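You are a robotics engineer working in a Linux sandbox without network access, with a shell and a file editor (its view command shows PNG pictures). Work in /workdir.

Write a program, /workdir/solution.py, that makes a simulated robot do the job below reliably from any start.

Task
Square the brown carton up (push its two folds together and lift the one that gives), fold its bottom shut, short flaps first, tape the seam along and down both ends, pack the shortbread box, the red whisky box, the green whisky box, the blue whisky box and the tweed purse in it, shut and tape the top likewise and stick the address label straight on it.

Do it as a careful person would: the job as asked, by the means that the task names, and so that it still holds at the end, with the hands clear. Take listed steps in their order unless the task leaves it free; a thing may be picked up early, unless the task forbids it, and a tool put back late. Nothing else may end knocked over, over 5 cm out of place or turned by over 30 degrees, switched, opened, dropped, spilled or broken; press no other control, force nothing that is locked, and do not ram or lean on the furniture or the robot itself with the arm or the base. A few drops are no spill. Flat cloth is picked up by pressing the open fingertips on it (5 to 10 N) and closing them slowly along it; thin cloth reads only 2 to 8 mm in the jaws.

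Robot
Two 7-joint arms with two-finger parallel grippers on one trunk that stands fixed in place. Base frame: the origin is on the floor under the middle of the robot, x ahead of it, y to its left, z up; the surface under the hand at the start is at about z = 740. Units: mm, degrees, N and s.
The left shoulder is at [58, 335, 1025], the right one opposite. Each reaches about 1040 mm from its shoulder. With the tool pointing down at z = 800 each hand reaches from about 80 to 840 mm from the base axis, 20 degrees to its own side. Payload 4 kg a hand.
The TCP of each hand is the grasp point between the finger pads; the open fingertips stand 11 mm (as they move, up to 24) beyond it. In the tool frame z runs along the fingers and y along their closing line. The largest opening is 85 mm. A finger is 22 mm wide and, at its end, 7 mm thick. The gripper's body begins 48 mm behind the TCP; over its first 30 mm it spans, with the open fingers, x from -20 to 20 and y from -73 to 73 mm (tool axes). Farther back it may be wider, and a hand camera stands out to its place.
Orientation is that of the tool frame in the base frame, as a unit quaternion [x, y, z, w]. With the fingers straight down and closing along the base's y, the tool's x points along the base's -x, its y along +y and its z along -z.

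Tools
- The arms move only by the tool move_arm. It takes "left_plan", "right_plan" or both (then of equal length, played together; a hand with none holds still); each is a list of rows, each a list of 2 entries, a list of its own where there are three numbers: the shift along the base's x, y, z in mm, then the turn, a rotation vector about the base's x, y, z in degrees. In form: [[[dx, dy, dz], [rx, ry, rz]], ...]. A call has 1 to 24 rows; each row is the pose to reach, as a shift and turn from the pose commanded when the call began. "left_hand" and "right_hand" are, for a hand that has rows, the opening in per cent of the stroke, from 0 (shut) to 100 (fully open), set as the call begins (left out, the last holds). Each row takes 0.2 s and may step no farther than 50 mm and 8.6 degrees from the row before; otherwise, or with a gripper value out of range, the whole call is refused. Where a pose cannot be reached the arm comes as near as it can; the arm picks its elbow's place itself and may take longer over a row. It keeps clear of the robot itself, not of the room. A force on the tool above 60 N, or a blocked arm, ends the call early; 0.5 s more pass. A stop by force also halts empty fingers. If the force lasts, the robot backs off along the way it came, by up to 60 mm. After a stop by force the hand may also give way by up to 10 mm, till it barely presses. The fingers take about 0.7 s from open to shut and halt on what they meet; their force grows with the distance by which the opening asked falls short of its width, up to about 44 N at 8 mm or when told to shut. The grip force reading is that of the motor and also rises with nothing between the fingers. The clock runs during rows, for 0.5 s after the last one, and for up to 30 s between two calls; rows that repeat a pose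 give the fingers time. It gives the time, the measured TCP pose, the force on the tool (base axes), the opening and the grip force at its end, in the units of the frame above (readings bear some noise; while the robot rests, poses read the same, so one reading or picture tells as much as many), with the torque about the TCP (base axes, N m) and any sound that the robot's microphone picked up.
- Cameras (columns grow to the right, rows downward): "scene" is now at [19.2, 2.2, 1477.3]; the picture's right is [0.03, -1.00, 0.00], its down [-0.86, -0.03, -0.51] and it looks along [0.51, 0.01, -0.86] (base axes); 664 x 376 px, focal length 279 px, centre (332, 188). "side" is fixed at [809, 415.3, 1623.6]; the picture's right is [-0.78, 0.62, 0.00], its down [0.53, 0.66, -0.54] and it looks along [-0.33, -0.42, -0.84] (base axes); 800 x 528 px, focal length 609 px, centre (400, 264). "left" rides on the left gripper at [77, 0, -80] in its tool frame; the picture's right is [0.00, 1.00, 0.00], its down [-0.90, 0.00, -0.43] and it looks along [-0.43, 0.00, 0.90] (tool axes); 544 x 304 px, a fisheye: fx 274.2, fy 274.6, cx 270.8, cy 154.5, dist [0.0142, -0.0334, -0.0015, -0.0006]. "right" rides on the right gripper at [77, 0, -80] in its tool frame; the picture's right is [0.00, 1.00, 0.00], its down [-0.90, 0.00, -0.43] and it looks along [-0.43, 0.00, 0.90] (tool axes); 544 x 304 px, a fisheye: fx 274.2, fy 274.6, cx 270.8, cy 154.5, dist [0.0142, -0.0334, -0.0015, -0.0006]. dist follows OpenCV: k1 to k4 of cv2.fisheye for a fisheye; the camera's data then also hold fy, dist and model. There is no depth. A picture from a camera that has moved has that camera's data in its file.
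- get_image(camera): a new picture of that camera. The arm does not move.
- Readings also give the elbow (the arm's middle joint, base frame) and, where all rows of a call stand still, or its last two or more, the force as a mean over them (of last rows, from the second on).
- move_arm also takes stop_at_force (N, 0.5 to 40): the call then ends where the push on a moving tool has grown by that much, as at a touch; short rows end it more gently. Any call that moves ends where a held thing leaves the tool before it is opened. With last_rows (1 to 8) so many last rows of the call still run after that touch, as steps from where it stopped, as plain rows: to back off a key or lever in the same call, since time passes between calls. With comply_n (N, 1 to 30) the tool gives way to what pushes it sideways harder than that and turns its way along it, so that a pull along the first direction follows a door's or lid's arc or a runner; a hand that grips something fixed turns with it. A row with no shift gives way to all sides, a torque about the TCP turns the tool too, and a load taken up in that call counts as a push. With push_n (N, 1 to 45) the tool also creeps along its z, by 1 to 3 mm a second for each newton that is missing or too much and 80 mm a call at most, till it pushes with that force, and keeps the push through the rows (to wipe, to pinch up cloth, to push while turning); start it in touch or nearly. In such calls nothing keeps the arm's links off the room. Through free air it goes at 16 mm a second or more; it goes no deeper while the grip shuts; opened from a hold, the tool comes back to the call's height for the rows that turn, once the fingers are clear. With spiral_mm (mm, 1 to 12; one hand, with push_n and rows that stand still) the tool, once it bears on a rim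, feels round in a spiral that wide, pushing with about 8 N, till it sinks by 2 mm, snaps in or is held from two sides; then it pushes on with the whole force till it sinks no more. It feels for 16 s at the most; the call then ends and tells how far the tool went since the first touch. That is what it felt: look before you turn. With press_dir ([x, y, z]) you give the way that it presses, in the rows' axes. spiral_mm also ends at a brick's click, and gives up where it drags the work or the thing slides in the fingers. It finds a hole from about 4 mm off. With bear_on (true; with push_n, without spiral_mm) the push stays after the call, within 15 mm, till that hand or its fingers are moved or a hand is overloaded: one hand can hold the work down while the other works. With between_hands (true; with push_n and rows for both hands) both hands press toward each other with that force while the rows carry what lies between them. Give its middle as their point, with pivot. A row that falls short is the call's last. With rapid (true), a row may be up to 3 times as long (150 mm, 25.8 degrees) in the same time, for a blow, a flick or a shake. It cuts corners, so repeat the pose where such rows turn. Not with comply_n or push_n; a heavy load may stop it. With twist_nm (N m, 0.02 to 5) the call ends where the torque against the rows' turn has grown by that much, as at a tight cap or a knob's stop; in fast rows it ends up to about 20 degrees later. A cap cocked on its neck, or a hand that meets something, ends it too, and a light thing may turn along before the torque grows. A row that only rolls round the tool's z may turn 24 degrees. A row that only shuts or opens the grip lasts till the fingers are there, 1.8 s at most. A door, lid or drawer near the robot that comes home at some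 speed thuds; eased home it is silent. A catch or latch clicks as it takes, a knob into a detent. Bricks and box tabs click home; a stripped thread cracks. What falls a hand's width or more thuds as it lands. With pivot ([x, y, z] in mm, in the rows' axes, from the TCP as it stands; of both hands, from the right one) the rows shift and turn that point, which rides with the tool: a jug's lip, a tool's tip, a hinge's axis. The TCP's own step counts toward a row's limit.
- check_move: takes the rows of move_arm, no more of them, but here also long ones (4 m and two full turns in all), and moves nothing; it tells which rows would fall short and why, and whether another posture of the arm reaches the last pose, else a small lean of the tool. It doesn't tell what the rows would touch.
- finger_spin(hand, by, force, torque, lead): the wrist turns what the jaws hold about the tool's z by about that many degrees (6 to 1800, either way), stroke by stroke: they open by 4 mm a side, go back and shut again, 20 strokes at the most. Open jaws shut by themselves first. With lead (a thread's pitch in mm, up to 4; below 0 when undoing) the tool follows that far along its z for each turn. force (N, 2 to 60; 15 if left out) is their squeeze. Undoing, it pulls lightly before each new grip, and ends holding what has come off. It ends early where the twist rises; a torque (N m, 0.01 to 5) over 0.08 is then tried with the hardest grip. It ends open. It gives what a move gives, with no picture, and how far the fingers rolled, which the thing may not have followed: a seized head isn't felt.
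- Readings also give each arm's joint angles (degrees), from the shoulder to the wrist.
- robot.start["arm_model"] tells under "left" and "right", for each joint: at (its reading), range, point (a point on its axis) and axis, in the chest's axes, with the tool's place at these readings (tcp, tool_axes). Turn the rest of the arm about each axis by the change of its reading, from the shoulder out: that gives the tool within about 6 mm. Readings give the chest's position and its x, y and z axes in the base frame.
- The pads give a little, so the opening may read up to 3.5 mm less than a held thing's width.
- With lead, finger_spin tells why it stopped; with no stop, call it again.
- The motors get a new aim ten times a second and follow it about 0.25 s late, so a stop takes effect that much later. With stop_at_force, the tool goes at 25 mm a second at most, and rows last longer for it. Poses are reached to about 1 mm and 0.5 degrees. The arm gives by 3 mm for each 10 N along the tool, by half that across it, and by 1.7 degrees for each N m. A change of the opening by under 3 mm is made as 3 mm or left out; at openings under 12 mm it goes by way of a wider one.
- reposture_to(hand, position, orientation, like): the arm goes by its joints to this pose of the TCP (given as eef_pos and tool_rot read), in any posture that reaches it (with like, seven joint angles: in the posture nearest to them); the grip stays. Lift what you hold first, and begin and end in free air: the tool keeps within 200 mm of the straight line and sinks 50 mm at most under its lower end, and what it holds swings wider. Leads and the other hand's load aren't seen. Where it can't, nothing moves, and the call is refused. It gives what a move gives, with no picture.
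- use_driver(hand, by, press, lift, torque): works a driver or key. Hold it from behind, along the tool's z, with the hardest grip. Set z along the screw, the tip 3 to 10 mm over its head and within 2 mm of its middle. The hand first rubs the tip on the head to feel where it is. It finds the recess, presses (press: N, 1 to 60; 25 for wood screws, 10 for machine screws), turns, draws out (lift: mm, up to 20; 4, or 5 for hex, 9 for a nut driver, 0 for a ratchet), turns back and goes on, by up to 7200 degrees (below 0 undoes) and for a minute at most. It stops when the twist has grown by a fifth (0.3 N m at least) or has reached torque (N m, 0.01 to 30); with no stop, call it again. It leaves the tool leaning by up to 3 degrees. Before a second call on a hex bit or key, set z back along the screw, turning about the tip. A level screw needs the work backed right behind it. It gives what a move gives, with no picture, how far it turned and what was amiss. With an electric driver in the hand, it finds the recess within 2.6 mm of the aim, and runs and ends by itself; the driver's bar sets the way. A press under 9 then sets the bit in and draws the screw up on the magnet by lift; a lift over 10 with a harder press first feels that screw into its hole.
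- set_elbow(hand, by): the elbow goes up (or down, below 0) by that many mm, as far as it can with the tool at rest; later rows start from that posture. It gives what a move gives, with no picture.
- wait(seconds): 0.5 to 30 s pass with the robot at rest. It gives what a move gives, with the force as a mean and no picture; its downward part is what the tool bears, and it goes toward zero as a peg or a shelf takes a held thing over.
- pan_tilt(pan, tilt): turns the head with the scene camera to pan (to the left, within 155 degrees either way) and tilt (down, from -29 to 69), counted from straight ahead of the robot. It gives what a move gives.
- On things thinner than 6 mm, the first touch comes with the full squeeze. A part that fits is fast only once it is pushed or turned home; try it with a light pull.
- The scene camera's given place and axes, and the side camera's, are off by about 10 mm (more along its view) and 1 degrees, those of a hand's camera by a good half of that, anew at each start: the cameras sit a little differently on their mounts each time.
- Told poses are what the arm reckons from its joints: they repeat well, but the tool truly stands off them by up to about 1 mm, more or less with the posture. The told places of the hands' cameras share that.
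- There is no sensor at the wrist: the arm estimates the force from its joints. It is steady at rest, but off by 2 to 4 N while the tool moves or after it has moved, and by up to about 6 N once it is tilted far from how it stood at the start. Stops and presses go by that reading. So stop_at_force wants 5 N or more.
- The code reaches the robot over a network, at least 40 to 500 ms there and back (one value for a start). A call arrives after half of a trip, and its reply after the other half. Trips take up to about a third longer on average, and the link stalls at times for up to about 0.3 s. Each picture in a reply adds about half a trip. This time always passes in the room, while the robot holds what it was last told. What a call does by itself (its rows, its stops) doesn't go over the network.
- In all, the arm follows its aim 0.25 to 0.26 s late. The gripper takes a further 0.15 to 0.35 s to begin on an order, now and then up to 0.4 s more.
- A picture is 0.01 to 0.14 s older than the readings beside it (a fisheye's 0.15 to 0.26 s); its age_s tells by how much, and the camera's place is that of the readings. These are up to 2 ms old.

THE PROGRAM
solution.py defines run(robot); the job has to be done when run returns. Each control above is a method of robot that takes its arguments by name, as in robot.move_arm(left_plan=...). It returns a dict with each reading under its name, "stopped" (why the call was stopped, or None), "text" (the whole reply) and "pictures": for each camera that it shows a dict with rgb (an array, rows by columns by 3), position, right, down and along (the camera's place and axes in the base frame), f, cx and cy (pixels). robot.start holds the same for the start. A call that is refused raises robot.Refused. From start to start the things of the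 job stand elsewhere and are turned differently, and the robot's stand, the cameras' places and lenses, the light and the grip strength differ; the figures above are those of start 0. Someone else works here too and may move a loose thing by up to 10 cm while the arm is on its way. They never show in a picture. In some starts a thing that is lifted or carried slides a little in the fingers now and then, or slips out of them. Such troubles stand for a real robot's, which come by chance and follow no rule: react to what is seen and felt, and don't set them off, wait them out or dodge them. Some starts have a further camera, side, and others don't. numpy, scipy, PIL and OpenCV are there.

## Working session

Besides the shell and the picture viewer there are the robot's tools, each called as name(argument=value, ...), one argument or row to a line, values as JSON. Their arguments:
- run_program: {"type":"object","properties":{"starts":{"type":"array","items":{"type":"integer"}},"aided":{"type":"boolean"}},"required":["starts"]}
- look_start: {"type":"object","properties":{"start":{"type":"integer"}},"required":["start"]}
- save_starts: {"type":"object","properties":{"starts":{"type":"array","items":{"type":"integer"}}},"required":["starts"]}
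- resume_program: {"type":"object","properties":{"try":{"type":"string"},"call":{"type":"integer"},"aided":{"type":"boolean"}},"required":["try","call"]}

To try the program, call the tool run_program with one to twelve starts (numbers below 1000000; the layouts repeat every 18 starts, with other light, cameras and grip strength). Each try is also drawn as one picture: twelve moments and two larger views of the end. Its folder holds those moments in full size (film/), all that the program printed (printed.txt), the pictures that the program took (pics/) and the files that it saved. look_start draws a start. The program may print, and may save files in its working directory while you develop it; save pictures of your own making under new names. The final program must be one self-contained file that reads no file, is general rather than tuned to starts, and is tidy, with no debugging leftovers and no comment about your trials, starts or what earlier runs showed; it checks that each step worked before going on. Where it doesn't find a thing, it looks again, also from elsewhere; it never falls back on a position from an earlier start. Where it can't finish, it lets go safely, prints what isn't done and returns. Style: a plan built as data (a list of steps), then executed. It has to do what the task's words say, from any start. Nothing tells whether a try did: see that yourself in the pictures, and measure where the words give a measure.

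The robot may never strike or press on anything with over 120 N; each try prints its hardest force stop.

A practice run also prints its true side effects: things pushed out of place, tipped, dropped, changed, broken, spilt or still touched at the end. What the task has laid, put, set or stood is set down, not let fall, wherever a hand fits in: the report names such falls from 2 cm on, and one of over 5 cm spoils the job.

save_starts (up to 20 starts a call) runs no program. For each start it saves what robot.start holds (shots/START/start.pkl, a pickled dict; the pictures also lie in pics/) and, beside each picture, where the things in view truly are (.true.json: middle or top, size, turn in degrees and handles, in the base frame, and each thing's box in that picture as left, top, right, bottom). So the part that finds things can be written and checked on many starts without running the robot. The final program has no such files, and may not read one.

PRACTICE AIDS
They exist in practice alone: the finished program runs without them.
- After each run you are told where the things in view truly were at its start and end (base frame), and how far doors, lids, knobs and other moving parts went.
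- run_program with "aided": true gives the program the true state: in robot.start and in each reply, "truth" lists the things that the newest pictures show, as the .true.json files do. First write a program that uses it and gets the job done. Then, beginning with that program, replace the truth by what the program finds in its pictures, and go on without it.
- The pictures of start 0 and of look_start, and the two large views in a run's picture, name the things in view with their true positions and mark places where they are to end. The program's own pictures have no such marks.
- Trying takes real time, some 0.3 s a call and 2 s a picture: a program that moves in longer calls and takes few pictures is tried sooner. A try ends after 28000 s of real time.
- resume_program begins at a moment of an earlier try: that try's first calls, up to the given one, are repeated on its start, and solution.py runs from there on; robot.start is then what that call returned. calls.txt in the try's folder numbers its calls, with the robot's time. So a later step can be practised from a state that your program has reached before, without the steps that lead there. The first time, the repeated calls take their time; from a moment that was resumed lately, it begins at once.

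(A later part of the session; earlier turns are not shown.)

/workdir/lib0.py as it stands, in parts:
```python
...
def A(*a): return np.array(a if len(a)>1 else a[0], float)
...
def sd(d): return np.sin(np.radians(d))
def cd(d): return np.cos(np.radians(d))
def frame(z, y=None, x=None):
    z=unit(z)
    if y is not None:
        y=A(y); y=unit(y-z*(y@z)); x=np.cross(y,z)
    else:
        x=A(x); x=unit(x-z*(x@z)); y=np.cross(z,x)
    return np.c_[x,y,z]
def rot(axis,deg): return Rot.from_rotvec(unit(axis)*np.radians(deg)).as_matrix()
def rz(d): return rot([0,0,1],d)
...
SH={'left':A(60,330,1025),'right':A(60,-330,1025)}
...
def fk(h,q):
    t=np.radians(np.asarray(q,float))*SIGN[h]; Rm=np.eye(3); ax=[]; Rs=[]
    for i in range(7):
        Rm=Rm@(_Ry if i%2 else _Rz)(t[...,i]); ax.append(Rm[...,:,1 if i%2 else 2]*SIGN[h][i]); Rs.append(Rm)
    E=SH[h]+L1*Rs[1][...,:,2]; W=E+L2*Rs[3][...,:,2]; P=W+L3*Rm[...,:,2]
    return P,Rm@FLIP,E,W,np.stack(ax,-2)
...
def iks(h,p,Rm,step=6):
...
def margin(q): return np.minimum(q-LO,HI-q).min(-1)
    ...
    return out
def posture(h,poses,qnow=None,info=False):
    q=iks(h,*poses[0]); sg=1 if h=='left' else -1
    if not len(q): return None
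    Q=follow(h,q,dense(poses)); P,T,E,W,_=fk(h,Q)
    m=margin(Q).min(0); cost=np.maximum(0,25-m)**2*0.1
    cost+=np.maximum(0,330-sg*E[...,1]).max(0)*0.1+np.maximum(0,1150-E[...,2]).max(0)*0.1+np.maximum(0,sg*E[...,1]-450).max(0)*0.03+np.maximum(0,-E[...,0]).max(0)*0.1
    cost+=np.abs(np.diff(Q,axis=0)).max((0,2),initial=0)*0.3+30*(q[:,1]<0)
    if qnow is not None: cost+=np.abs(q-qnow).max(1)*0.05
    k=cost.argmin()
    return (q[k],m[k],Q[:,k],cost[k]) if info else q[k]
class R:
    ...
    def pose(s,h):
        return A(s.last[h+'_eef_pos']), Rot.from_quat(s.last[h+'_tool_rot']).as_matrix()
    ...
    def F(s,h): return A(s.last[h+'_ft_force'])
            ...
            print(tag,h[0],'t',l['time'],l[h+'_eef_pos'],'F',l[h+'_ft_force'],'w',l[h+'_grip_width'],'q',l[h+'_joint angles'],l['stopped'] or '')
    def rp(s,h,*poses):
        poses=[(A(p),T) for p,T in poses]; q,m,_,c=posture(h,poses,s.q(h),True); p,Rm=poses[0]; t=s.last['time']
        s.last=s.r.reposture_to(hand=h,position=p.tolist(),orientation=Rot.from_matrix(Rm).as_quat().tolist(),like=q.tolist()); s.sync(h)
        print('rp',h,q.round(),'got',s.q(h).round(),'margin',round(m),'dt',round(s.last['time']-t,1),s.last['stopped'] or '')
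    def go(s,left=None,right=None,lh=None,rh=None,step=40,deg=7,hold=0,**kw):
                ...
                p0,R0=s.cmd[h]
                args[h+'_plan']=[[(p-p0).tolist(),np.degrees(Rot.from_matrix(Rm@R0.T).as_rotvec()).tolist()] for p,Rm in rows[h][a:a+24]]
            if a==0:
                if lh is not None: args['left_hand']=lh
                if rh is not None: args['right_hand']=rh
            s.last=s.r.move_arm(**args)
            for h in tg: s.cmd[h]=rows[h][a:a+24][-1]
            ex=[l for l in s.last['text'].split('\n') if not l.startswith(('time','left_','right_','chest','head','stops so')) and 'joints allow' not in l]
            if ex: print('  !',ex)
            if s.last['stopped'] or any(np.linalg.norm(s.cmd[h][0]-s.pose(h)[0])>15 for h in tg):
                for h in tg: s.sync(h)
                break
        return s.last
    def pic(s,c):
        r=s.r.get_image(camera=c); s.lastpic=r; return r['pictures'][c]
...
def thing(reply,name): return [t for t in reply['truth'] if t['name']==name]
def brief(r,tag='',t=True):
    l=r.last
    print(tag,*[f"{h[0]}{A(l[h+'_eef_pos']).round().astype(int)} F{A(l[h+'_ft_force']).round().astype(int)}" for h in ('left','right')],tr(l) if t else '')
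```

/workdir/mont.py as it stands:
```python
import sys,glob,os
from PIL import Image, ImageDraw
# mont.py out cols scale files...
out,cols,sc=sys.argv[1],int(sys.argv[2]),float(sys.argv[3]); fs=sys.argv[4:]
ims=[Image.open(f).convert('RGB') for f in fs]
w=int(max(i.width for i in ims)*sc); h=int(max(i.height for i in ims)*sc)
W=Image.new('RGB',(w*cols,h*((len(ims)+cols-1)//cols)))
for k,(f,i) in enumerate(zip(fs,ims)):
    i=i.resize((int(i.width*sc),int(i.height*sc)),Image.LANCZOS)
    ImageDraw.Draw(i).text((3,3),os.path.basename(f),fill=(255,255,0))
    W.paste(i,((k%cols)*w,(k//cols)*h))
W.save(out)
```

```bash
cd /workdir/runs/007_start0; head -6 printed.txt | cut -c1-200; cd pics; python3 /workdir/mont.py /workdir/v/a.png 2 1 $(ls *side.png | sed -n 3,6p)
```

```text
rp left [-19.  27. -25. 110. -47.  49. 116.] got [-19.  28. -25. 110. -47.  49. 116.] margin 29 dt 4.1 
rp right [ -39.   32.  -69.   97. -149.  -73.   58.] got [ -37.   34.  -67.   95. -147.  -73.   57.] margin 26 dt 9.9 
 l[473 115 772] F[ 0 -1  0] r[ 478 -293  771] F[0 1 0] Bb=0 Bw=178 C[483,-17,742]y-86t0 Fb=0 Ft=0 Lb=0 Lt=0 Lw=2 in[439,-21,818]
  ! ["stopped in row 1 (left hand): the force on the tool changed by as much as was asked; the commanded pose now lies on the row's line, as far along as the tool got"]
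ltouch l[473 114 768] F[ 2  1 -1] r[ 478 -293  772] F[ 0  1 -1] Bb=0 Bw=178 C[483,-17,742]y-86t0 Fb=0 Ft=0 Lb=0 Lt=0 Lw=2 in[439,-21,818]
  ! ["stopped in row 1 (right hand): the force on the tool changed by as much as was asked; the commanded pose now lies on the row's line, as far along as the tool got"]
```

View /workdir/v/a.png

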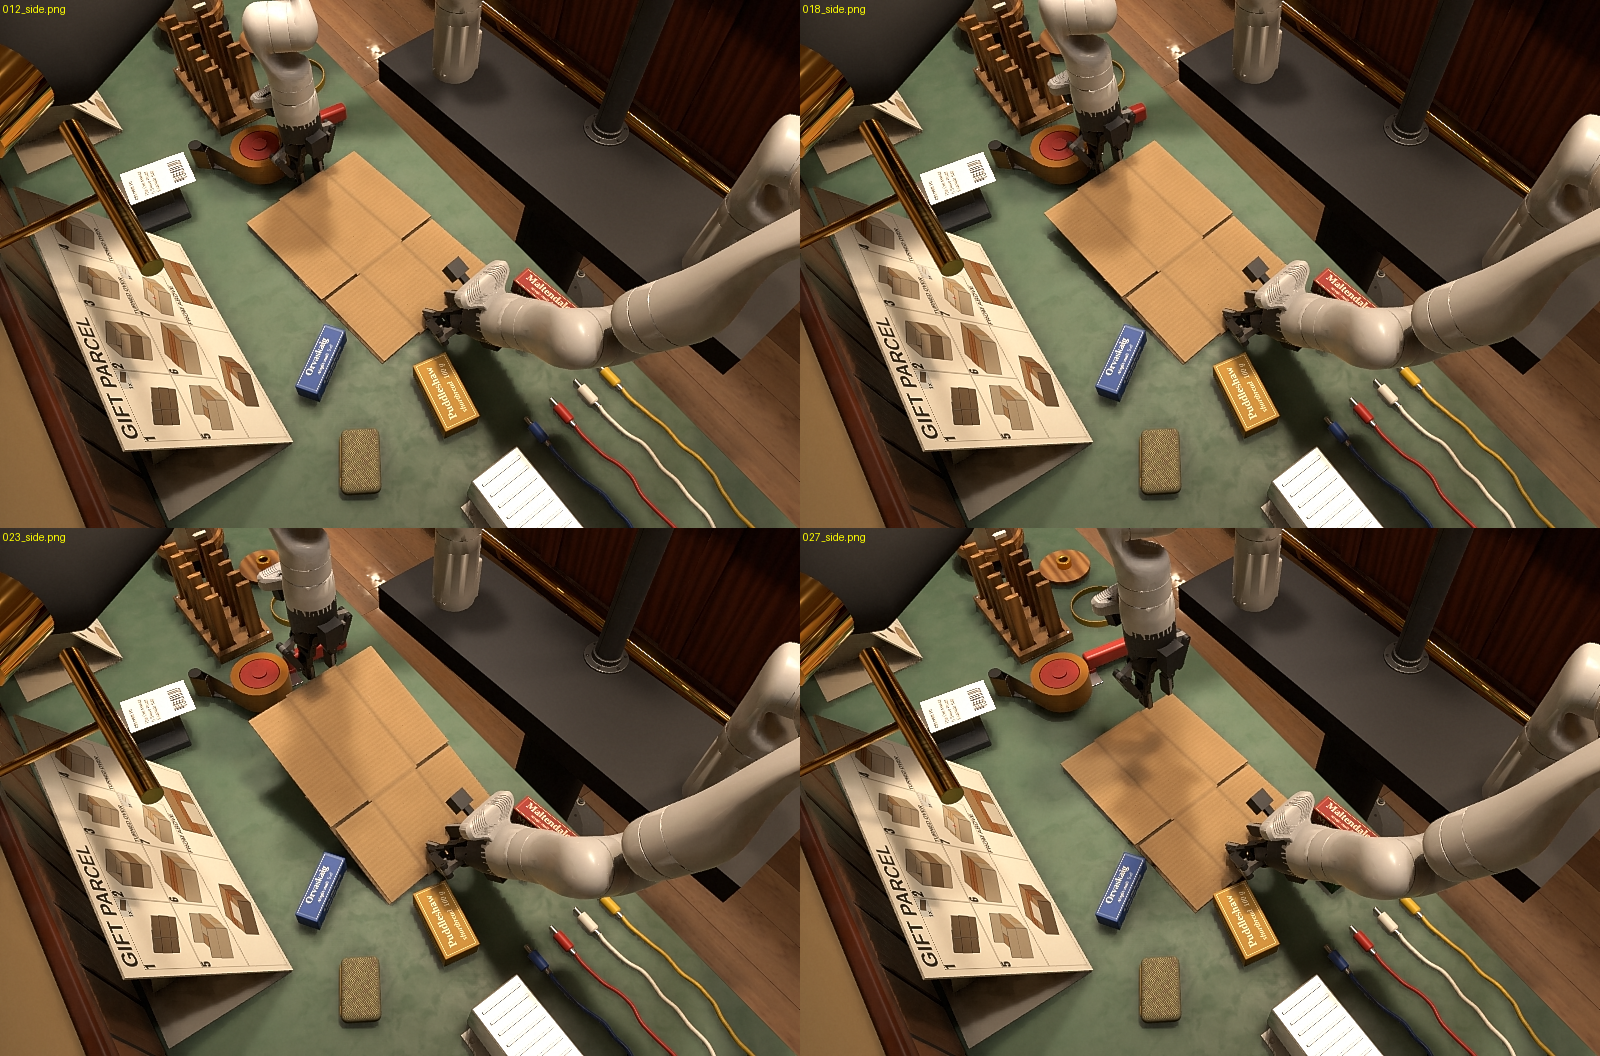

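```bash
cd /workdir; sed -i "s/if ex: print('  !',ex)/if ex: print('  !',[e.replace('the force on the tool changed by as much as was asked','force').split('; the commanded')[0] for e in ex])/" lib0.py; cat > t4.py <<'E'
def run(robot):
    r=R(robot)
    c=thing(robot.start,'brown carton')[0]; C=A(c['centre']); C[2]=740
    a=rz(c['yaw'])[:,0]; b=np.cross(Z,a)     # a: to the right fold, b: to the top flaps
    RL=frame(-Z,x=-a); RR=frame(-Z,x=a)
    TIP=23.5
    def L(s,h): return (C+a*s+Z*h-RL@A(-11,0,TIP),RL)
    def Rr(s,h): return (C+a*s-b*10+Z*h-RR@A(-11,0,TIP),RR)
    r.rp('left',L(-115,200),L(-125,0)); r.rp('right',Rr(264,220),Rr(264,0),Rr(100,150))
    r.go(left=L(-115,120),right=Rr(264,120),lh=40,rh=40)
    r.go(left=L(-115,1.5),right=Rr(264,1.5)); r.pic('side'); brief(r)
    r.go(left=L(-105,1.5)); 
    for s in range(256,236,-2):
        r.go(right=Rr(s,1.5),hold=2); brief(r,s)
        if abs(r.F('right')@a)>45: break
    r.pic('side')
E
cat lib0.py t4.py > solution.py
```

```text
(no output)
```

run_program(
  starts=[0],
  aided=true,
)

```text
start 0: the program ran to its end; ended at 36 s after 17 calls; force stops 0; side effects: parcel is still touched; parcel right is still touched; parcel back is still touched; parcel left is still touched; picture: runs/008_start0/film.png
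truly, at the start (base frame, mm): brown carton middle [483.0, -17.0, 742.0], turned -86.0 degrees; shortbread box middle [566.0, 215.0, 758.0], turned -105.0 degrees; brown carton inside top [439.0, -21.0, 818.0], turned -86.0 degrees; whisky box middle [333.0, 197.0, 758.0], turned 94.0 degrees; whisky box middle [403.0, 183.0, 758.0], turned -85.0 degrees; whisky box middle [678.0, 57.0, 758.0], turned -149.0 degrees; tweed purse middle [722.0, 212.0, 752.0], turned 54.0 degrees; address label middle [710.0, -386.0, 815.0], turned -101.0 degrees; brown carton back bottom flap middle [406.0, -173.0, 751.0], turned to 0.0 degrees (shut 90.0, open 0.0); brown carton back wall middle [495.0, -167.0, 751.0], turned to 178.0 degrees (shut 90.0, open 0.0); blue connector middle [495.0, 341.0, 748.0], turned 176.0 degrees; red connector middle [445.0, 344.0, 748.0], turned 176.0 degrees; white connector middle [395.0, 347.0, 748.0], turned 176.0 degrees; brown carton back top flap middle [583.0, -160.0, 751.0], turned to 0.0 degrees (shut 90.0, open 0.0); yellow connector middle [348.0, 350.0, 748.0], turned 176.0 degrees; red tape gun middle [486.0, -361.0, 769.0], turned -9.0 degrees
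truly, at the end (base frame, mm): brown carton middle [484.0, -10.0, 742.0], turned -86.0 degrees; shortbread box middle [566.0, 215.0, 758.0], turned -105.0 degrees; brown carton inside top [439.0, -13.0, 818.0], turned -86.0 degrees; whisky box middle [333.0, 197.0, 758.0], turned 94.0 degrees; whisky box middle [403.0, 183.0, 758.0], turned -85.0 degrees; whisky box middle [678.0, 57.0, 758.0], turned -149.0 degrees; tweed purse middle [722.0, 212.0, 752.0], turned 54.0 degrees; address label middle [710.0, -386.0, 815.0], turned -101.0 degrees; red tape gun middle [486.0, -362.0, 769.0], turned -10.0 degrees; brown carton left wall middle [481.0, 25.0, 748.0], turned to 2.0 degrees (shut 90.0, open 0.0); brown carton right wall middle [496.0, -195.0, 744.0], turned to 2.0 degrees (shut 90.0, open 0.0); brown carton right bottom flap middle [412.0, -200.0, 744.0], turned to -0.0 degrees (shut 90.0, open 0.0); brown carton left top flap middle [566.0, 31.0, 748.0], turned to 0.0 degrees (shut 90.0, open 0.0); brown carton left bottom flap middle [397.0, 19.0, 748.0], turned to 0.0 degrees (shut 90.0, open 0.0); brown carton back wall middle [494.0, -159.0, 751.0], turned to 178.0 degrees (shut 90.0, open 0.0); brown carton right top flap middle [581.0, -189.0, 744.0], turned to -0.0 degrees (shut 90.0, open 0.0)
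truly, parts that move: brown carton back bottom flap turns from 90 (shut) to 0 (open) degrees: 0 at the start, 0 to 0 on the way, 0 at the end; brown carton back wall turns from 90 (shut) to 0 (open) degrees: 178 at the start, 178 to 178 on the way, 178 at the end; brown carton back top flap turns from 90 (shut) to 0 (open) degrees: 0 at the start, 0 to 0 on the way, 0 at the end; brown carton left wall turns from 90 (shut) to 0 (open) degrees: 2 at the start, 2 to 2 on the way, 2 at the end; brown carton left top flap turns from 90 (shut) to 0 (open) degrees: 0 at the start, 0 to 0 on the way, 0 at the end; brown carton left bottom flap turns from 90 (shut) to 0 (open) degrees: 0 at the start, 0 to 0 on the way, 0 at the end; brown carton front top flap turns from 90 (shut) to 0 (open) degrees: 0 at the start, 0 to 0 on the way, 0 at the end; brown carton front bottom flap turns from 90 (shut) to 0 (open) degrees: 0 at the start, 0 to 0 on the way, 0 at the end
rp left [ -12.   43.  -73.   89. -138.  -79.   21.] got [ -10.   44.  -71.   88. -138.  -79.   22.] margin 37 dt 10.1 
rp right [ -36.   33.  -66.   93. -149.  -74.   59.] got [ -35.   35.  -65.   92. -148.  -74.   59.] margin 26 dt 10.3 
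 l[474 109 765] F[ 1  3 -1] r[ 492 -292  765] F[0 1 0] Bb=0 Bw=178 C[483,-17,742]y-86t0 Fb=0 Ft=0 Lb=0 Lt=0 Lw=2 in[439,-21,818]
256 l[475 103 765] F[-1  7  1] r[ 491 -289  766] F[ 1 -8  1] Bb=0 Bw=178 C[483,-18,742]y-86t0 Fb=0 Ft=0 Lb=0 Lt=0 Lw=2 in[439,-21,818]
254 l[475 104 765] F[-1  9  1] r[ 491 -288  765] F[  1 -10   1] Bb=0 Bw=178 C[484,-17,742]y-86t0 Fb=0 Ft=0 Lb=0 Lt=0 Lw=2 in[439,-20,818]
252 l[476 105 765] F[-1 10  1] r[ 491 -287  766] F[  1 -11   0] Bb=0 Bw=178 C[483,-16,742]y-86t0 Fb=0 Ft=0 Lb=0 Lt=0 Lw=2 in[439,-19,818]
250 l[476 106 765] F[-1 11  2] r[ 491 -286  765] F[  1 -13   0] Bb=0 Bw=178 C[484,-15,742]y-86t0 Fb=0 Ft=0 Lb=0 Lt=0 Lw=2 in[439,-18,818]
248 l[475 106 765] F[-1 12  2] r[ 491 -285  766] F[  1 -15   1] Bb=0 Bw=178 C[484,-14,742]y-86t0 Fb=0 Ft=0 Lb=0 Lt=0 Lw=2 in[439,-17,818]
246 l[476 107 765] F[-1 13  2] r[ 491 -284  766] F[  0 -16   1] Bb=0 Bw=178 C[484,-13,742]y-86t0 Fb=0 Ft=0 Lb=0 Lt=0 Lw=2 in[439,-16,818]
244 l[476 108 765] F[-1 14  2] r[ 491 -283  766] F[  1 -18   2] Bb=0 Bw=178 C[484,-13,742]y-86t0 Fb=0 Ft=0 Lb=0 Lt=0 Lw=2 in[439,-16,818]
242 l[476 109 765] F[-1 15  3] r[ 490 -282  765] F[  1 -19   2] Bb=0 Bw=178 C[484,-12,742]y-86t0 Fb=0 Ft=0 Lb=0 Lt=0 Lw=2 in[439,-15,818]
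240 l[476 110 765] F[-1 16  3] r[ 491 -281  766] F[  1 -21   2] Bb=0 Bw=178 C[484,-11,742]y-86t0 Fb=0 Ft=0 Lb=0 Lt=0 Lw=2 in[439,-14,818]
238 l[476 110 765] F[-2 17  4] r[ 490 -280  766] F[  1 -23   2] Bb=0 Bw=178 C[484,-10,742]y-86t0 Fb=0 Ft=0 Lb=0 Lt=0 Lw=2 in[439,-13,818]
```

```bash
cd /workdir; cat > t5.py <<'E'
def run(robot):
    r=R(robot); a=rz(-86)[:,0]
    for k in range(12):
        r.go(left=(r.cmd['left'][0]+a*2.5,None),right=(r.cmd['right'][0]-a*2.5+Z*0.5,None),hold=2); brief(r,k)
        print('   ',r.pose('left')[1][:,2]*57,r.pose('right')[1][:,2]*57,r.last['right_torque'])
        if abs(r.F('right')@a)>52 or r.last['stopped']: break
    r.pic('side')
E
cat lib0.py t5.py > solution.py
```

```text
(no output)
```

resume_program(
  try="008_start0",
  call=17,
  aided=true,
)

```text
start 0: the program ran to its end; ended at 45 s after 8 calls; force stops 0; side effects: parcel back is still touched; parcel left is still touched; picture: runs/009_start0/film.png
truly, at the start (base frame, mm): brown carton middle [483.0, -17.0, 742.0], turned -86.0 degrees; shortbread box middle [566.0, 215.0, 758.0], turned -105.0 degrees; brown carton inside top [439.0, -21.0, 818.0], turned -86.0 degrees; whisky box middle [333.0, 197.0, 758.0], turned 94.0 degrees; whisky box middle [403.0, 183.0, 758.0], turned -85.0 degrees; whisky box middle [678.0, 57.0, 758.0], turned -149.0 degrees; tweed purse middle [722.0, 212.0, 752.0], turned 54.0 degrees; address label middle [710.0, -386.0, 815.0], turned -101.0 degrees; brown carton back bottom flap middle [406.0, -173.0, 751.0], turned to 0.0 degrees (shut 90.0, open 0.0); brown carton back wall middle [495.0, -167.0, 751.0], turned to 178.0 degrees (shut 90.0, open 0.0); blue connector middle [495.0, 341.0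, 748.0], turned 176.0 degrees; red connector middle [445.0, 344.0, 748.0], turned 176.0 degrees; white connector middle [395.0, 347.0, 748.0], turned 176.0 degrees; brown carton back top flap middle [583.0, -160.0, 751.0], turned to 0.0 degrees (shut 90.0, open 0.0); yellow connector middle [348.0, 350.0, 748.0], turned 176.0 degrees; red tape gun middle [486.0, -361.0, 769.0], turned -9.0 degrees
truly, at the end (base frame, mm): brown carton middle [483.0, 0.0, 742.0], turned -86.0 degrees; shortbread box middle [566.0, 215.0, 758.0], turned -105.0 degrees; brown carton inside top [438.0, -3.0, 819.0], turned -86.0 degrees; whisky box middle [333.0, 197.0, 758.0], turned 94.0 degrees; whisky box middle [403.0, 183.0, 758.0], turned -85.0 degrees; whisky box middle [678.0, 57.0, 758.0], turned -149.0 degrees; tweed purse middle [722.0, 212.0, 752.0], turned 54.0 degrees; address label middle [710.0, -386.0, 815.0], turned -101.0 degrees; brown carton left wall middle [481.0, 35.0, 749.0], turned to 2.6 degrees (shut 90.0, open 0.0); brown carton right wall middle [496.0, -184.0, 745.0], turned to 2.6 degrees (shut 90.0, open 0.0); red tape gun middle [486.0, -362.0, 769.0], turned -10.0 degrees; brown carton right bottom flap middle [411.0, -190.0, 745.0], turned to -0.0 degrees (shut 90.0, open 0.0); brown carton left bottom flap middle [396.0, 30.0, 749.0], turned to 0.0 degrees (shut 90.0, open 0.0); brown carton left top flap middle [565.0, 41.0, 749.0], turned to 0.0 degrees (shut 90.0, open 0.0); brown carton back wall middle [493.0, -149.0, 752.0], turned to 177.4 degrees (shut 90.0, open 0.0); brown carton right top flap middle [580.0, -178.0, 745.0], turned to -0.0 degrees (shut 90.0, open 0.0)
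truly, parts that move: brown carton back bottom flap turns from 90 (shut) to 0 (open) degrees: 0 at the start, 0 to 0 on the way, 0 at the end; brown carton back wall turns from 90 (shut) to 0 (open) degrees: 178 at the start, 177.1 to 178 on the way, 177.4 at the end; brown carton back top flap turns from 90 (shut) to 0 (open) degrees: 0 at the start, 0 to 0 on the way, 0 at the end; brown carton left wall turns from 90 (shut) to 0 (open) degrees: 2 at the start, 2 to 2.9 on the way, 2.6 at the end; brown carton left top flap turns from 90 (shut) to 0 (open) degrees: 0 at the start, 0 to 0 on the way, 0 at the end; brown carton left bottom flap turns from 90 (shut) to 0 (open) degrees: 0 at the start, 0 to 0 on the way, 0 at the end; brown carton front top flap turns from 90 (shut) to 0 (open) degrees: 0 at the start, 0 to 0 on the way, 0 at the end; brown carton front bottom flap turns from 90 (shut) to 0 (open) degrees: 0 at the start, 0 to 0 on the way, 0 at the end
0 l[476 111 765] F[-2 20  5] r[ 490 -280  766] F[  1 -26   2] Bb=0 Bw=178 C[484,-9,742]y-86t0 Fb=0 Ft=0 Lb=0 Lt=0 Lw=2 in[439,-12,818]
    [ -0.5   1.8 -57. ] [ -0.3  -1.8 -57. ] [-0.08, -0.1, 0.5]
1 l[476 111 765] F[-4 24  6] r[ 490 -280  766] F[  1 -29   1] Bb=0 Bw=178 C[484,-9,742]y-86t0 Fb=0 Ft=0 Lb=0 Lt=0 Lw=2 in[439,-12,818]
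    [ -0.4   2.2 -57. ] [ -0.3  -2.1 -57. ] [-0.06, -0.07, 0.54]
2 l[477 111 765] F[-4 26  7] r[ 490 -279  766] F[  1 -32   1] Bb=0 Bw=178 C[484,-9,742]y-86t0 Fb=0 Ft=0 Lb=0 Lt=0 Lw=2 in[440,-12,818]
    [ -0.5   2.6 -56.9] [ -0.3  -2.3 -57. ] [-0.16, -0.15, 0.61]
3 l[477 112 765] F[-1 26  6] r[ 490 -278  766] F[  1 -33   0] Bb=0 Bw=178 C[484,-8,742]y-86t0 Fb=0 Ft=0 Lb=0 Lt=0 Lw=2 in[440,-11,818]
    [ -0.6   3.2 -56.9] [ -0.2  -2.4 -56.9] [-0.18, -0.11, 0.61]
4 l[476 114 765] F[ 1 28  6] r[ 490 -275  767] F[  1 -33   0] Bb=0 Bw=178 C[484,-5,742]y-86t0 Fb=0 Ft=0 Lb=0 Lt=0 Lw=2 in[439,-8,818]
    [ -0.6   4.2 -56.8] [ -0.2  -2.4 -56.9] [-0.27, -0.28, 0.42]
5 l[476 116 765] F[ 2 29  7] r[ 489 -273  768] F[  1 -33   0] Bb=0 Bw=177 C[483,-3,742]y-86t0 Fb=0 Ft=0 Lb=0 Lt=0 Lw=3 in[439,-6,818]
    [ -0.9   4.9 -56.8] [ -0.2  -2.4 -56.9] [-0.43, -0.24, 0.38]
  ! ['stopped in row 3 (left hand): the arm was blocked (hand on something outside)']
6 l[475 120 766] F[0 2 0] r[ 490 -270  768] F[ 0 -2 -1] Bb=0 Bw=177 C[483,0,742]y-86t0 Fb=0 Ft=0 Lb=0 Lt=0 Lw=3 in[438,-3,819]
    [ -1.1   6.3 -56.6] [ -0.2  -2.6 -56.9] [0.14, -0.18, 0.08]
```

```bash
cd /workdir; python3 -c "
from lib0 import *
a=rz(-86)[:,0]
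def tau(h,q,F):
    P,T,E,W,ax=fk(h,q); o=np.stack([SH[h]+0*E]*3+[E]*2+[W]*2,-2)
    return np.cross(ax,(P+24*T[...,2])[...,None,:]-o)@F/1000
np.set_printoptions(precision=2)
print(tau('left',A(-10,44,-71,88,-138,-79,22),a)*28, tau('right',A(-35,35,-65,92,-148,-74,59),a)*33)
np.set_printoptions(precision=0)
for h,p,x in (('left',[475,105,765],-a),('right',[490,-285,765],a),('left',[475,105,765],a),('right',[490,-285,765],-a)):
    Q=iks(h,A(p),frame(-Z,x=x),10); t=np.abs(tau(h,Q,a)); E=fk(h,Q)[2]
    for q,tt,e in zip(Q,t,E):
        if q[1]>0 and e[2]>1150 and margin(q)>10: print(h,q,e,round(9/tt[4:].max()),round(32/tt[:4].max()))
    print()
"
```

```text
[11.22  0.27 -9.89 -5.11 -3.33  8.7   0.  ] [-14.71  -1.54  13.14  -0.13   9.07  -5.67  -0.  ]
left [   3.   50.  -40.  101.   44.   46. -160.] [ 383.  310. 1294.] 29 68
left [  11.   47.  -28.  101.   32.   40. -150.] [ 361.  273. 1314.] 31 68
left [  19.   44.  -14.  101.   17.   37. -137.] [ 337.  234. 1326.] 37 68
left [  28.   43.    0.  101.   -0.   36. -122.] [ 314.  192. 1330.] 50 70
left [  38.   44.   14.  101.  -17.   37. -108.] [ 292.  150. 1326.] 47 74
left [ 46.  47.  28. 101. -32.  40. -95.] [ 271.  109. 1314.] 42 79
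left [ 53.  50.  40. 101. -44.  46. -85.] [ 253.   70. 1294.] 38 80
left [ 59.  55.  51. 101. -54.  52. -77.] [ 237.   34. 1267.] 35 80
left [ 63.  60.  61. 101. -62.  60. -72.] [ 224.    3. 1233.] 33 80
left [ 66.  66.  70. 101. -69.  68. -68.] [ 214.  -23. 1194.] 32 80
left [ 68.  73.  78. 101. -75.  76. -65.] [ 208.  -43. 1151.] 31 80
left [ -11.   73.  -78.  101. -105.  -76.    0.] [ 453.  409. 1151.] 27 80
left [  -9.   66.  -70.  101. -111.  -68.    3.] [ 440.  394. 1194.] 27 76
left [  -7.   60.  -61.  101. -118.  -60.    7.] [ 423.  371. 1233.] 27 72
left [  -2.   55.  -51.  101. -126.  -52.   13.] [ 404.  343. 1267.] 28 69
left [   3.   50.  -40.  101. -136.  -46.   20.] [ 383.  310. 1294.] 29 68
left [  11.   47.  -28.  101. -148.  -40.   30.] [ 361.  273. 1314.] 31 68
left [  19.   44.  -14.  101. -163.  -37.   43.] [ 337.  234. 1326.] 37 68
left [ 38.  44.  14. 101. 163. -37.  72.] [ 292.  150. 1326.] 47 74
left [ 46.  47.  28. 101. 148. -40.  85.] [ 271.  109. 1314.] 42 79
left [ 53.  50.  40. 101. 136. -46.  95.] [ 253.   70. 1294.] 38 80
left [ 59.  55.  51. 101. 126. -52. 103.] [ 237.   34. 1267.] 35 80
left [ 63.  60.  61. 101. 118. -60. 108.] [ 224.    3. 1233.] 33 80
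left [ 66.  66.  70. 101. 111. -68. 112.] [ 214.  -23. 1194.] 32 80
left [ 68.  73.  78. 101. 105. -76. 115.] [ 208.  -43. 1151.] 31 80

right [ 49.  72.  80. 109. -75.  75. -29.] [ 325.  -31. 1158.] 31 74
right [ 47.  65.  72. 109. -70.  66. -32.] [ 322.  -52. 1203.] 32 74
right [ 44.  59.  63. 109. -64.  57. -36.] [ 320.  -82. 1243.] 33 74
right [ 39.  53.  53. 109. -57.  50. -41.] [ 320. -117. 1279.] 36 72
right [ 33.  48.  42. 109. -48.  42. -49.] [ 321. -158. 1307.] 41 68
right [ 26.  44.  29. 109. -35.  36. -60.] [ 323. -204. 1328.] 53 65
right [ 16.  41.  15. 109. -19.  32. -75.] [ 327. -252. 1341.] 53 63
right [  6.  40.   0. 109.  -0.  30. -92.] [ 331. -302. 1345.] 53 62
right [  -4.   41.  -15.  109.   19.   32. -109.] [ 337. -351. 1341.] 54 63
right [ -14.   44.  -29.  109.   35.   36. -124.] [ 343. -399. 1328.] 48 64
right [ -21.   48.  -42.  109.   48.   42. -135.] [ 351. -444. 1307.] 38 67
right [ -27.   53.  -53.  109.   57.   50. -143.] [ 358. -484. 1279.] 34 71
right [ -32.   59.  -63.  109.   64.   57. -148.] [ 366. -519. 1243.] 32 74
right [ -35.   65.  -72.  109.   70.   66. -152.] [ 373. -547. 1203.] 31 74
right [ -37.   72.  -80.  109.   75.   75. -155.] [ 381. -568. 1158.] 30 74
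right [ 49.  72.  80. 109. 105. -75. 151.] [ 325.  -31. 1158.] 31 74
right [ 47.  65.  72. 109. 110. -66. 148.] [ 322.  -52. 1203.] 32 74
right [ 44.  59.  63. 109. 116. -57. 144.] [ 320.  -82. 1243.] 33 74
right [ 39.  53.  53. 109. 123. -50. 139.] [ 320. -117. 1279.] 36 72
right [ 33.  48.  42. 109. 132. -42. 131.] [ 321. -158. 1307.] 41 68
right [ 26.  44.  29. 109. 145. -36. 120.] [ 323. -204. 1328.] 53 65
right [ 16.  41.  15. 109. 161. -32. 105.] [ 327. -252. 1341.] 53 63
right [  -4.   41.  -15.  109. -161.  -32.   71.] [ 337. -351. 1341.] 54 63
right [ -14.   44.  -29.  109. -145.  -36.   56.] [ 343. -399. 1328.] 48 64
right [ -21.   48.  -42.  109. -132.  -42.   45.] [ 351. -444. 1307.] 38 67
right [ -27.   53.  -53.  109. -123.  -50.   37.] [ 358. -484. 1279.] 34 71
right [ -32.   59.  -63.  109. -116.  -57.   32.] [ 366. -519. 1243.] 32 74
right [ -35.   65.  -72.  109. -110.  -66.   28.] [ 373. -547. 1203.] 31 74
right [ -37.   72.  -80.  109. -105.  -75.   25.] [ 381. -568. 1158.] 30 74

left [-11.  73. -78. 101.  75.  76.   0.] [ 453.  409. 1151.] 27 80
left [ -9.  66. -70. 101.  69.  68.   3.] [ 440.  394. 1194.] 27 76
left [ -7.  60. -61. 101.  62.  60.   7.] [ 423.  371. 1233.] 27 72
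left [ -2.  55. -51. 101.  54.  52.  13.] [ 404.  343. 1267.] 28 69
left [  3.  50. -40. 101.  44.  46.  20.] [ 383.  310. 1294.] 29 68
left [ 11.  47. -28. 101.  32.  40.  30.] [ 361.  273. 1314.] 31 68
left [ 19.  44. -14. 101.  17.  37.  43.] [ 337.  234. 1326.] 37 68
left [ 28.  43.   0. 101.  -0.  36.  58.] [ 314.  192. 1330.] 50 70
left [ 38.  44.  14. 101. -17.  37.  72.] [ 292.  150. 1326.] 47 74
left [ 46.  47.  28. 101. -32.  40.  85.] [ 271.  109. 1314.] 42 79
left [ 53.  50.  40. 101. -44.  46.  95.] [ 253.   70. 1294.] 38 80
left [ 59.  55.  51. 101. -54.  52. 103.] [ 237.   34. 1267.] 35 80
left [ 63.  60.  61. 101. -62.  60. 108.] [ 224.    3. 1233.] 33 80
left [ 66.  66.  70. 101. -69.  68. 112.] [ 214.  -23. 1194.] 32 80
left [ 68.  73.  78. 101. -75.  76. 115.] [ 208.  -43. 1151.] 31 80
left [   3.   50.  -40.  101. -136.  -46. -160.] [ 383.  310. 1294.] 29 68
left [  11.   47.  -28.  101. -148.  -40. -150.] [ 361.  273. 1314.] 31 68
left [  19.   44.  -14.  101. -163.  -37. -137.] [ 337.  234. 1326.] 37 68
left [  38.   44.   14.  101.  163.  -37. -108.] [ 292.  150. 1326.] 47 74
left [ 46.  47.  28. 101. 148. -40. -95.] [ 271.  109. 1314.] 42 79
left [ 53.  50.  40. 101. 136. -46. -85.] [ 253.   70. 1294.] 38 80
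left [ 59.  55.  51. 101. 126. -52. -77.] [ 237.   34. 1267.] 35 80
left [ 63.  60.  61. 101. 118. -60. -72.] [ 224.    3. 1233.] 33 80
left [ 66.  66.  70. 101. 111. -68. -68.] [ 214.  -23. 1194.] 32 80
left [ 68.  73.  78. 101. 105. -76. -65.] [ 208.  -43. 1151.] 31 80

right [ 49.  72.  80. 109. -75.  75. 151.] [ 325.  -31. 1158.] 31 74
right [ 47.  65.  72. 109. -70.  66. 148.] [ 322.  -52. 1203.] 32 74
right [ 44.  59.  63. 109. -64.  57. 144.] [ 320.  -82. 1243.] 33 74
right [ 39.  53.  53. 109. -57.  50. 139.] [ 320. -117. 1279.] 36 72
right [ 33.  48.  42. 109. -48.  42. 131.] [ 321. -158. 1307.] 41 68
right [ 26.  44.  29. 109. -35.  36. 120.] [ 323. -204. 1328.] 53 65
right [ 16.  41.  15. 109. -19.  32. 105.] [ 327. -252. 1341.] 53 63
right [  6.  40.   0. 109.  -0.  30.  88.] [ 331. -302. 1345.] 53 62
right [ -4.  41. -15. 109.  19.  32.  71.] [ 337. -351. 1341.] 54 63
right [-14.  44. -29. 109.  35.  36.  56.] [ 343. -399. 1328.] 48 64
right [-21.  48. -42. 109.  48.  42.  45.] [ 351. -444. 1307.] 38 67
right [-27.  53. -53. 109.  57.  50.  37.] [ 358. -484. 1279.] 34 71
right [-32.  59. -63. 109.  64.  57.  32.] [ 366. -519. 1243.] 32 74
right [-35.  65. -72. 109.  70.  66.  28.] [ 373. -547. 1203.] 31 74
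right [-37.  72. -80. 109.  75.  75.  25.] [ 381. -568. 1158.] 30 74
right [ 49.  72.  80. 109. 105. -75. -29.] [ 325.  -31. 1158.] 31 74
right [ 47.  65.  72. 109. 110. -66. -32.] [ 322.  -52. 1203.] 32 74
right [ 44.  59.  63. 109. 116. -57. -36.] [ 320.  -82. 1243.] 33 74
right [ 39.  53.  53. 109. 123. -50. -41.] [ 320. -117. 1279.] 36 72
right [ 33.  48.  42. 109. 132. -42. -49.] [ 321. -158. 1307.] 41 68
right [ 26.  44.  29. 109. 145. -36. -60.] [ 323. -204. 1328.] 53 65
right [ 16.  41.  15. 109. 161. -32. -75.] [ 327. -252. 1341.] 53 63
right [  -4.   41.  -15.  109. -161.  -32. -109.] [ 337. -351. 1341.] 54 63
right [ -14.   44.  -29.  109. -145.  -36. -124.] [ 343. -399. 1328.] 48 64
right [ -21.   48.  -42.  109. -132.  -42. -135.] [ 351. -444. 1307.] 38 67
right [ -27.   53.  -53.  109. -123.  -50. -143.] [ 358. -484. 1279.] 34 71
right [ -32.   59.  -63.  109. -116.  -57. -148.] [ 366. -519. 1243.] 32 74
right [ -35.   65.  -72.  109. -110.  -66. -152.] [ 373. -547. 1203.] 31 74
right [ -37.   72.  -80.  109. -105.  -75. -155.] [ 381. -568. 1158.] 30 74
```

```bash
cd /workdir; python3 - <<'E'
s=open('lib0.py').read()
s=s.replace("def posture(h,poses,qnow=None,info=False):","def posture(h,poses,qnow=None,info=False,push=None):")
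s=s.replace("P,T,E,W,_=fk(h,Q)\n","P,T,E,W,ax=fk(h,Q)\n")
s=s.replace("    if qnow is not None:","    if push is not None: cost+=2*np.maximum(0,50-9000/np.abs(np.cross(ax[-1,:,4:6],333*T[-1,:,None,:,2])@push).max(-1))\n    if qnow is not None:")
s=s.replace("def rp(s,h,*poses):","def rp(s,h,*poses,push=None):").replace("posture(h,poses,s.q(h),True)","posture(h,poses,s.q(h),True,push)")
open('lib0.py','w').write(s)
E
cat > t4.py <<'E'
def run(robot):
    r=R(robot)
    c=thing(robot.start,'brown carton')[0]; C=A(c['centre']); C[2]=740
    a=rz(c['yaw'])[:,0]; b=np.cross(Z,a)     # a: to the right fold, b: to the top flaps
    RL=frame(-Z,x=-a); RR=frame(-Z,x=a)
    TIP=23.5
    def L(s,h): return (C+a*s+Z*h-RL@A(-11,0,TIP),RL)
    def Rr(s,h): return (C+a*s-b*0+Z*h-RR@A(-11,0,TIP),RR)
    r.rp('left',L(-115,200),L(-125,0),push=a); r.rp('right',Rr(264,220),Rr(264,0),push=a)
    r.go(left=L(-115,120),right=Rr(264,120),lh=40,rh=40)
    r.go(left=L(-115,1),right=Rr(264,1)); brief(r)
    for d in (8,12,16,20,24,28,32,36,40):
        r.go(left=L(-110+d,1),right=Rr(260-d,1+min(25,(d-8)*3)),hold=1,step=5); brief(r,d)
        D=(r.pose('right')[0]-r.pose('left')[0])@a-22; print('   ',round(D,1))
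        if D<355 or r.last['stopped']: break
    r.pic('side')
E
cat lib0.py t4.py > solution.py
```

```text
(no output)
```

run_program(
  starts=[0],
  aided=true,
)

```text
start 0: the program ran to its end; ended at 38 s after 10 calls; force stops 0; side effects: parcel right is still touched; parcel left is still touched; picture: runs/010_start0/film.png
truly, at the start (base frame, mm): brown carton middle [483.0, -17.0, 742.0], turned -86.0 degrees; shortbread box middle [566.0, 215.0, 758.0], turned -105.0 degrees; brown carton inside top [439.0, -21.0, 818.0], turned -86.0 degrees; whisky box middle [333.0, 197.0, 758.0], turned 94.0 degrees; whisky box middle [403.0, 183.0, 758.0], turned -85.0 degrees; whisky box middle [678.0, 57.0, 758.0], turned -149.0 degrees; tweed purse middle [722.0, 212.0, 752.0], turned 54.0 degrees; address label middle [710.0, -386.0, 815.0], turned -101.0 degrees; brown carton back bottom flap middle [406.0, -173.0, 751.0], turned to 0.0 degrees (shut 90.0, open 0.0); brown carton back wall middle [495.0, -167.0, 751.0], turned to 178.0 degrees (shut 90.0, open 0.0); blue connector middle [495.0, 341.0, 748.0], turned 176.0 degrees; red connector middle [445.0, 344.0, 748.0], turned 176.0 degrees; white connector middle [395.0, 347.0, 748.0], turned 176.0 degrees; brown carton back top flap middle [583.0, -160.0, 751.0], turned to 0.0 degrees (shut 90.0, open 0.0); yellow connector middle [348.0, 350.0, 748.0], turned 176.0 degrees; red tape gun middle [486.0, -361.0, 769.0], turned -9.0 degrees
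truly, at the end (base frame, mm): brown carton middle [484.0, -18.0, 746.0], turned -85.0 degrees; shortbread box middle [566.0, 215.0, 758.0], turned -105.0 degrees; brown carton inside top [439.0, -19.0, 823.0], turned -85.0 degrees; whisky box middle [333.0, 197.0, 758.0], turned 94.0 degrees; whisky box middle [403.0, 183.0, 758.0], turned -85.0 degrees; whisky box middle [678.0, 57.0, 758.0], turned -149.0 degrees; tweed purse middle [722.0, 212.0, 752.0], turned 54.0 degrees; address label middle [710.0, -386.0, 815.0], turned -101.0 degrees; red tape gun middle [486.0, -361.0, 769.0], turned -9.0 degrees; brown carton left wall middle [480.0, 18.0, 755.0], turned to 5.2 degrees (shut 90.0, open 0.0); brown carton right wall middle [501.0, -202.0, 761.0], turned to 5.2 degrees (shut 90.0, open 0.0); brown carton left top flap middle [565.0, 26.0, 756.0], turned to -0.0 degrees (shut 90.0, open 0.0); brown carton left bottom flap middle [396.0, 10.0, 756.0], turned to -0.0 degrees (shut 90.0, open 0.0); brown carton right bottom flap middle [416.0, -210.0, 761.0], turned to -0.0 degrees (shut 90.0, open 0.0); brown carton back wall middle [497.0, -166.0, 770.0], turned to 174.8 degrees (shut 90.0, open 0.0); brown carton right top flap middle [585.0, -194.0, 761.0], turned to -0.0 degrees (shut 90.0, open 0.0)
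truly, parts that move: brown carton back bottom flap turns from 90 (shut) to 0 (open) degrees: 0 at the start, 0 to 0 on the way, -0 at the end; brown carton back wall turns from 90 (shut) to 0 (open) degrees: 178 at the start, 167.1 to 178 on the way, 174.8 at the end; brown carton back top flap turns from 90 (shut) to 0 (open) degrees: 0 at the start, 0 to 0 on the way, 0 at the end; brown carton left wall turns from 90 (shut) to 0 (open) degrees: 2 at the start, 2 to 12.9 on the way, 5.2 at the end; brown carton left bottom flap turns from 90 (shut) to 0 (open) degrees: 0 at the start, 0 to 0 on the way, -0 at the end; brown carton left top flap turns from 90 (shut) to 0 (open) degrees: 0 at the start, 0 to 0 on the way, -0 at the end; brown carton front bottom flap turns from 90 (shut) to 0 (open) degrees: 0 at the start, 0 to 0 on the way, 0 at the end; brown carton front top flap turns from 90 (shut) to 0 (open) degrees: 0 at the start, 0 to 0 on the way, 0 at the end
rp left [  28.   26.    0.   89.    0.   65. -122.] got [  29.   26.    1.   88.   -0.   66. -121.] margin 42 dt 14.4 
rp right [ -5.  22. -14.  92.   6.  67. -96.] got [ -3.  22. -11.  91.   5.  67. -95.] margin 38 dt 12.7 
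 l[474 109 764] F[0 2 1] r[ 502 -290  765] F[1 0 1] Bb=0 Bt=0 Bw=178 C[483,-17,742]y-86t0 Fb=0 Lb=0 Lt=0 Lw=2 in[439,-21,818]
8 l[475 104 764] F[-2 15  2] r[ 502 -287  765] F[  0 -11   0] Bb=0 Bw=178 C[483,-16,742]y-86t0 Fb=0 Ft=0 Lb=0 Lt=0 Lw=2 in[439,-20,818]
    369.6
12 l[475 104 764] F[-2 20  3] r[ 501 -286  777] F[  3 -17  -2] Bb=0 Bw=178 C[483,-17,745]y-86t2 Fb=0 Ft=0 Lb=0 Lt=0 Lw=2 in[439,-17,822]
    369.1
16 l[475 104 764] F[-3 26  5] r[ 502 -286  788] F[  2 -22  -1] Bb=0 Bw=178 C[483,-16,749]y-86t4 Fb=0 Ft=0 Lb=0 Lt=0 Lw=2 in[438,-15,825]
    368.3
20 l[476 103 764] F[-7 54 12] r[ 502 -284  793] F[  2 -45   6] Bb=-0 Bw=167 C[484,-17,742]y-86t0 Fb=0 Ft=0 Lb=-0 Lt=-0 Lw=13 in[439,-20,818]
    365.6
  ! ['stopped in row 6 (left hand): the arm was blocked (hand on something outside)']
24 l[474 102 764] F[0 2 0] r[ 507 -286  789] F[1 0 0] Bb=-0 Bw=175 C[484,-18,746]y-85t2 Fb=0 Ft=0 Lb=-0 Lt=-0 Lw=5 in[439,-19,823]
    366.6
```

```bash
cd /workdir; cat > t4.py <<'E'
def run(robot):
    r=R(robot)
    C=A(483,-17,740)
    a=rz(-86)[:,0]; b=np.cross(Z,a)     # a: to the right fold, b: to the top flaps
    RL=frame(-Z,x=-a); RR=frame(-Z,x=a)
    TIP=23.5
    def L(s,h,t=0): T=rot(b,-t)@RL; return (C+a*s+Z*h-T@A(-11,0,TIP),T)
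    def Rr(s,h): return (C+a*s-b*0+Z*h-RR@A(-11,0,TIP),RR)
    r.cmd={'left':L(-115,1),'right':Rr(264,1)}
    r.go(left=L(-100,1),right=Rr(250,1),step=5); brief(r)
    for th,d in ((10,12),(15,12),(20,12),(25,11),(30,10),(35,8),(45,5),(55,4),(65,3),(75,2),(85,2),(95,2),(105,2)):
        t=np.clip((th-45)*0.9,0,38)
        r.go(left=L(-110+d,1+t*0.9,t),right=Rr(110+150*cd(th)-d,150*sd(th)-6),hold=1,step=8); brief(r,th)
        if r.last['stopped']: break
        if th in (45,85,105): r.pic('side')
    r.go(right=Rr(190,144),step=5); brief(r,'rel'); r.pic('side')
    r.last=robot.wait(seconds=20); brief(r)
E
cat lib0.py t4.py > solution.py
```

```text
(no output)
```

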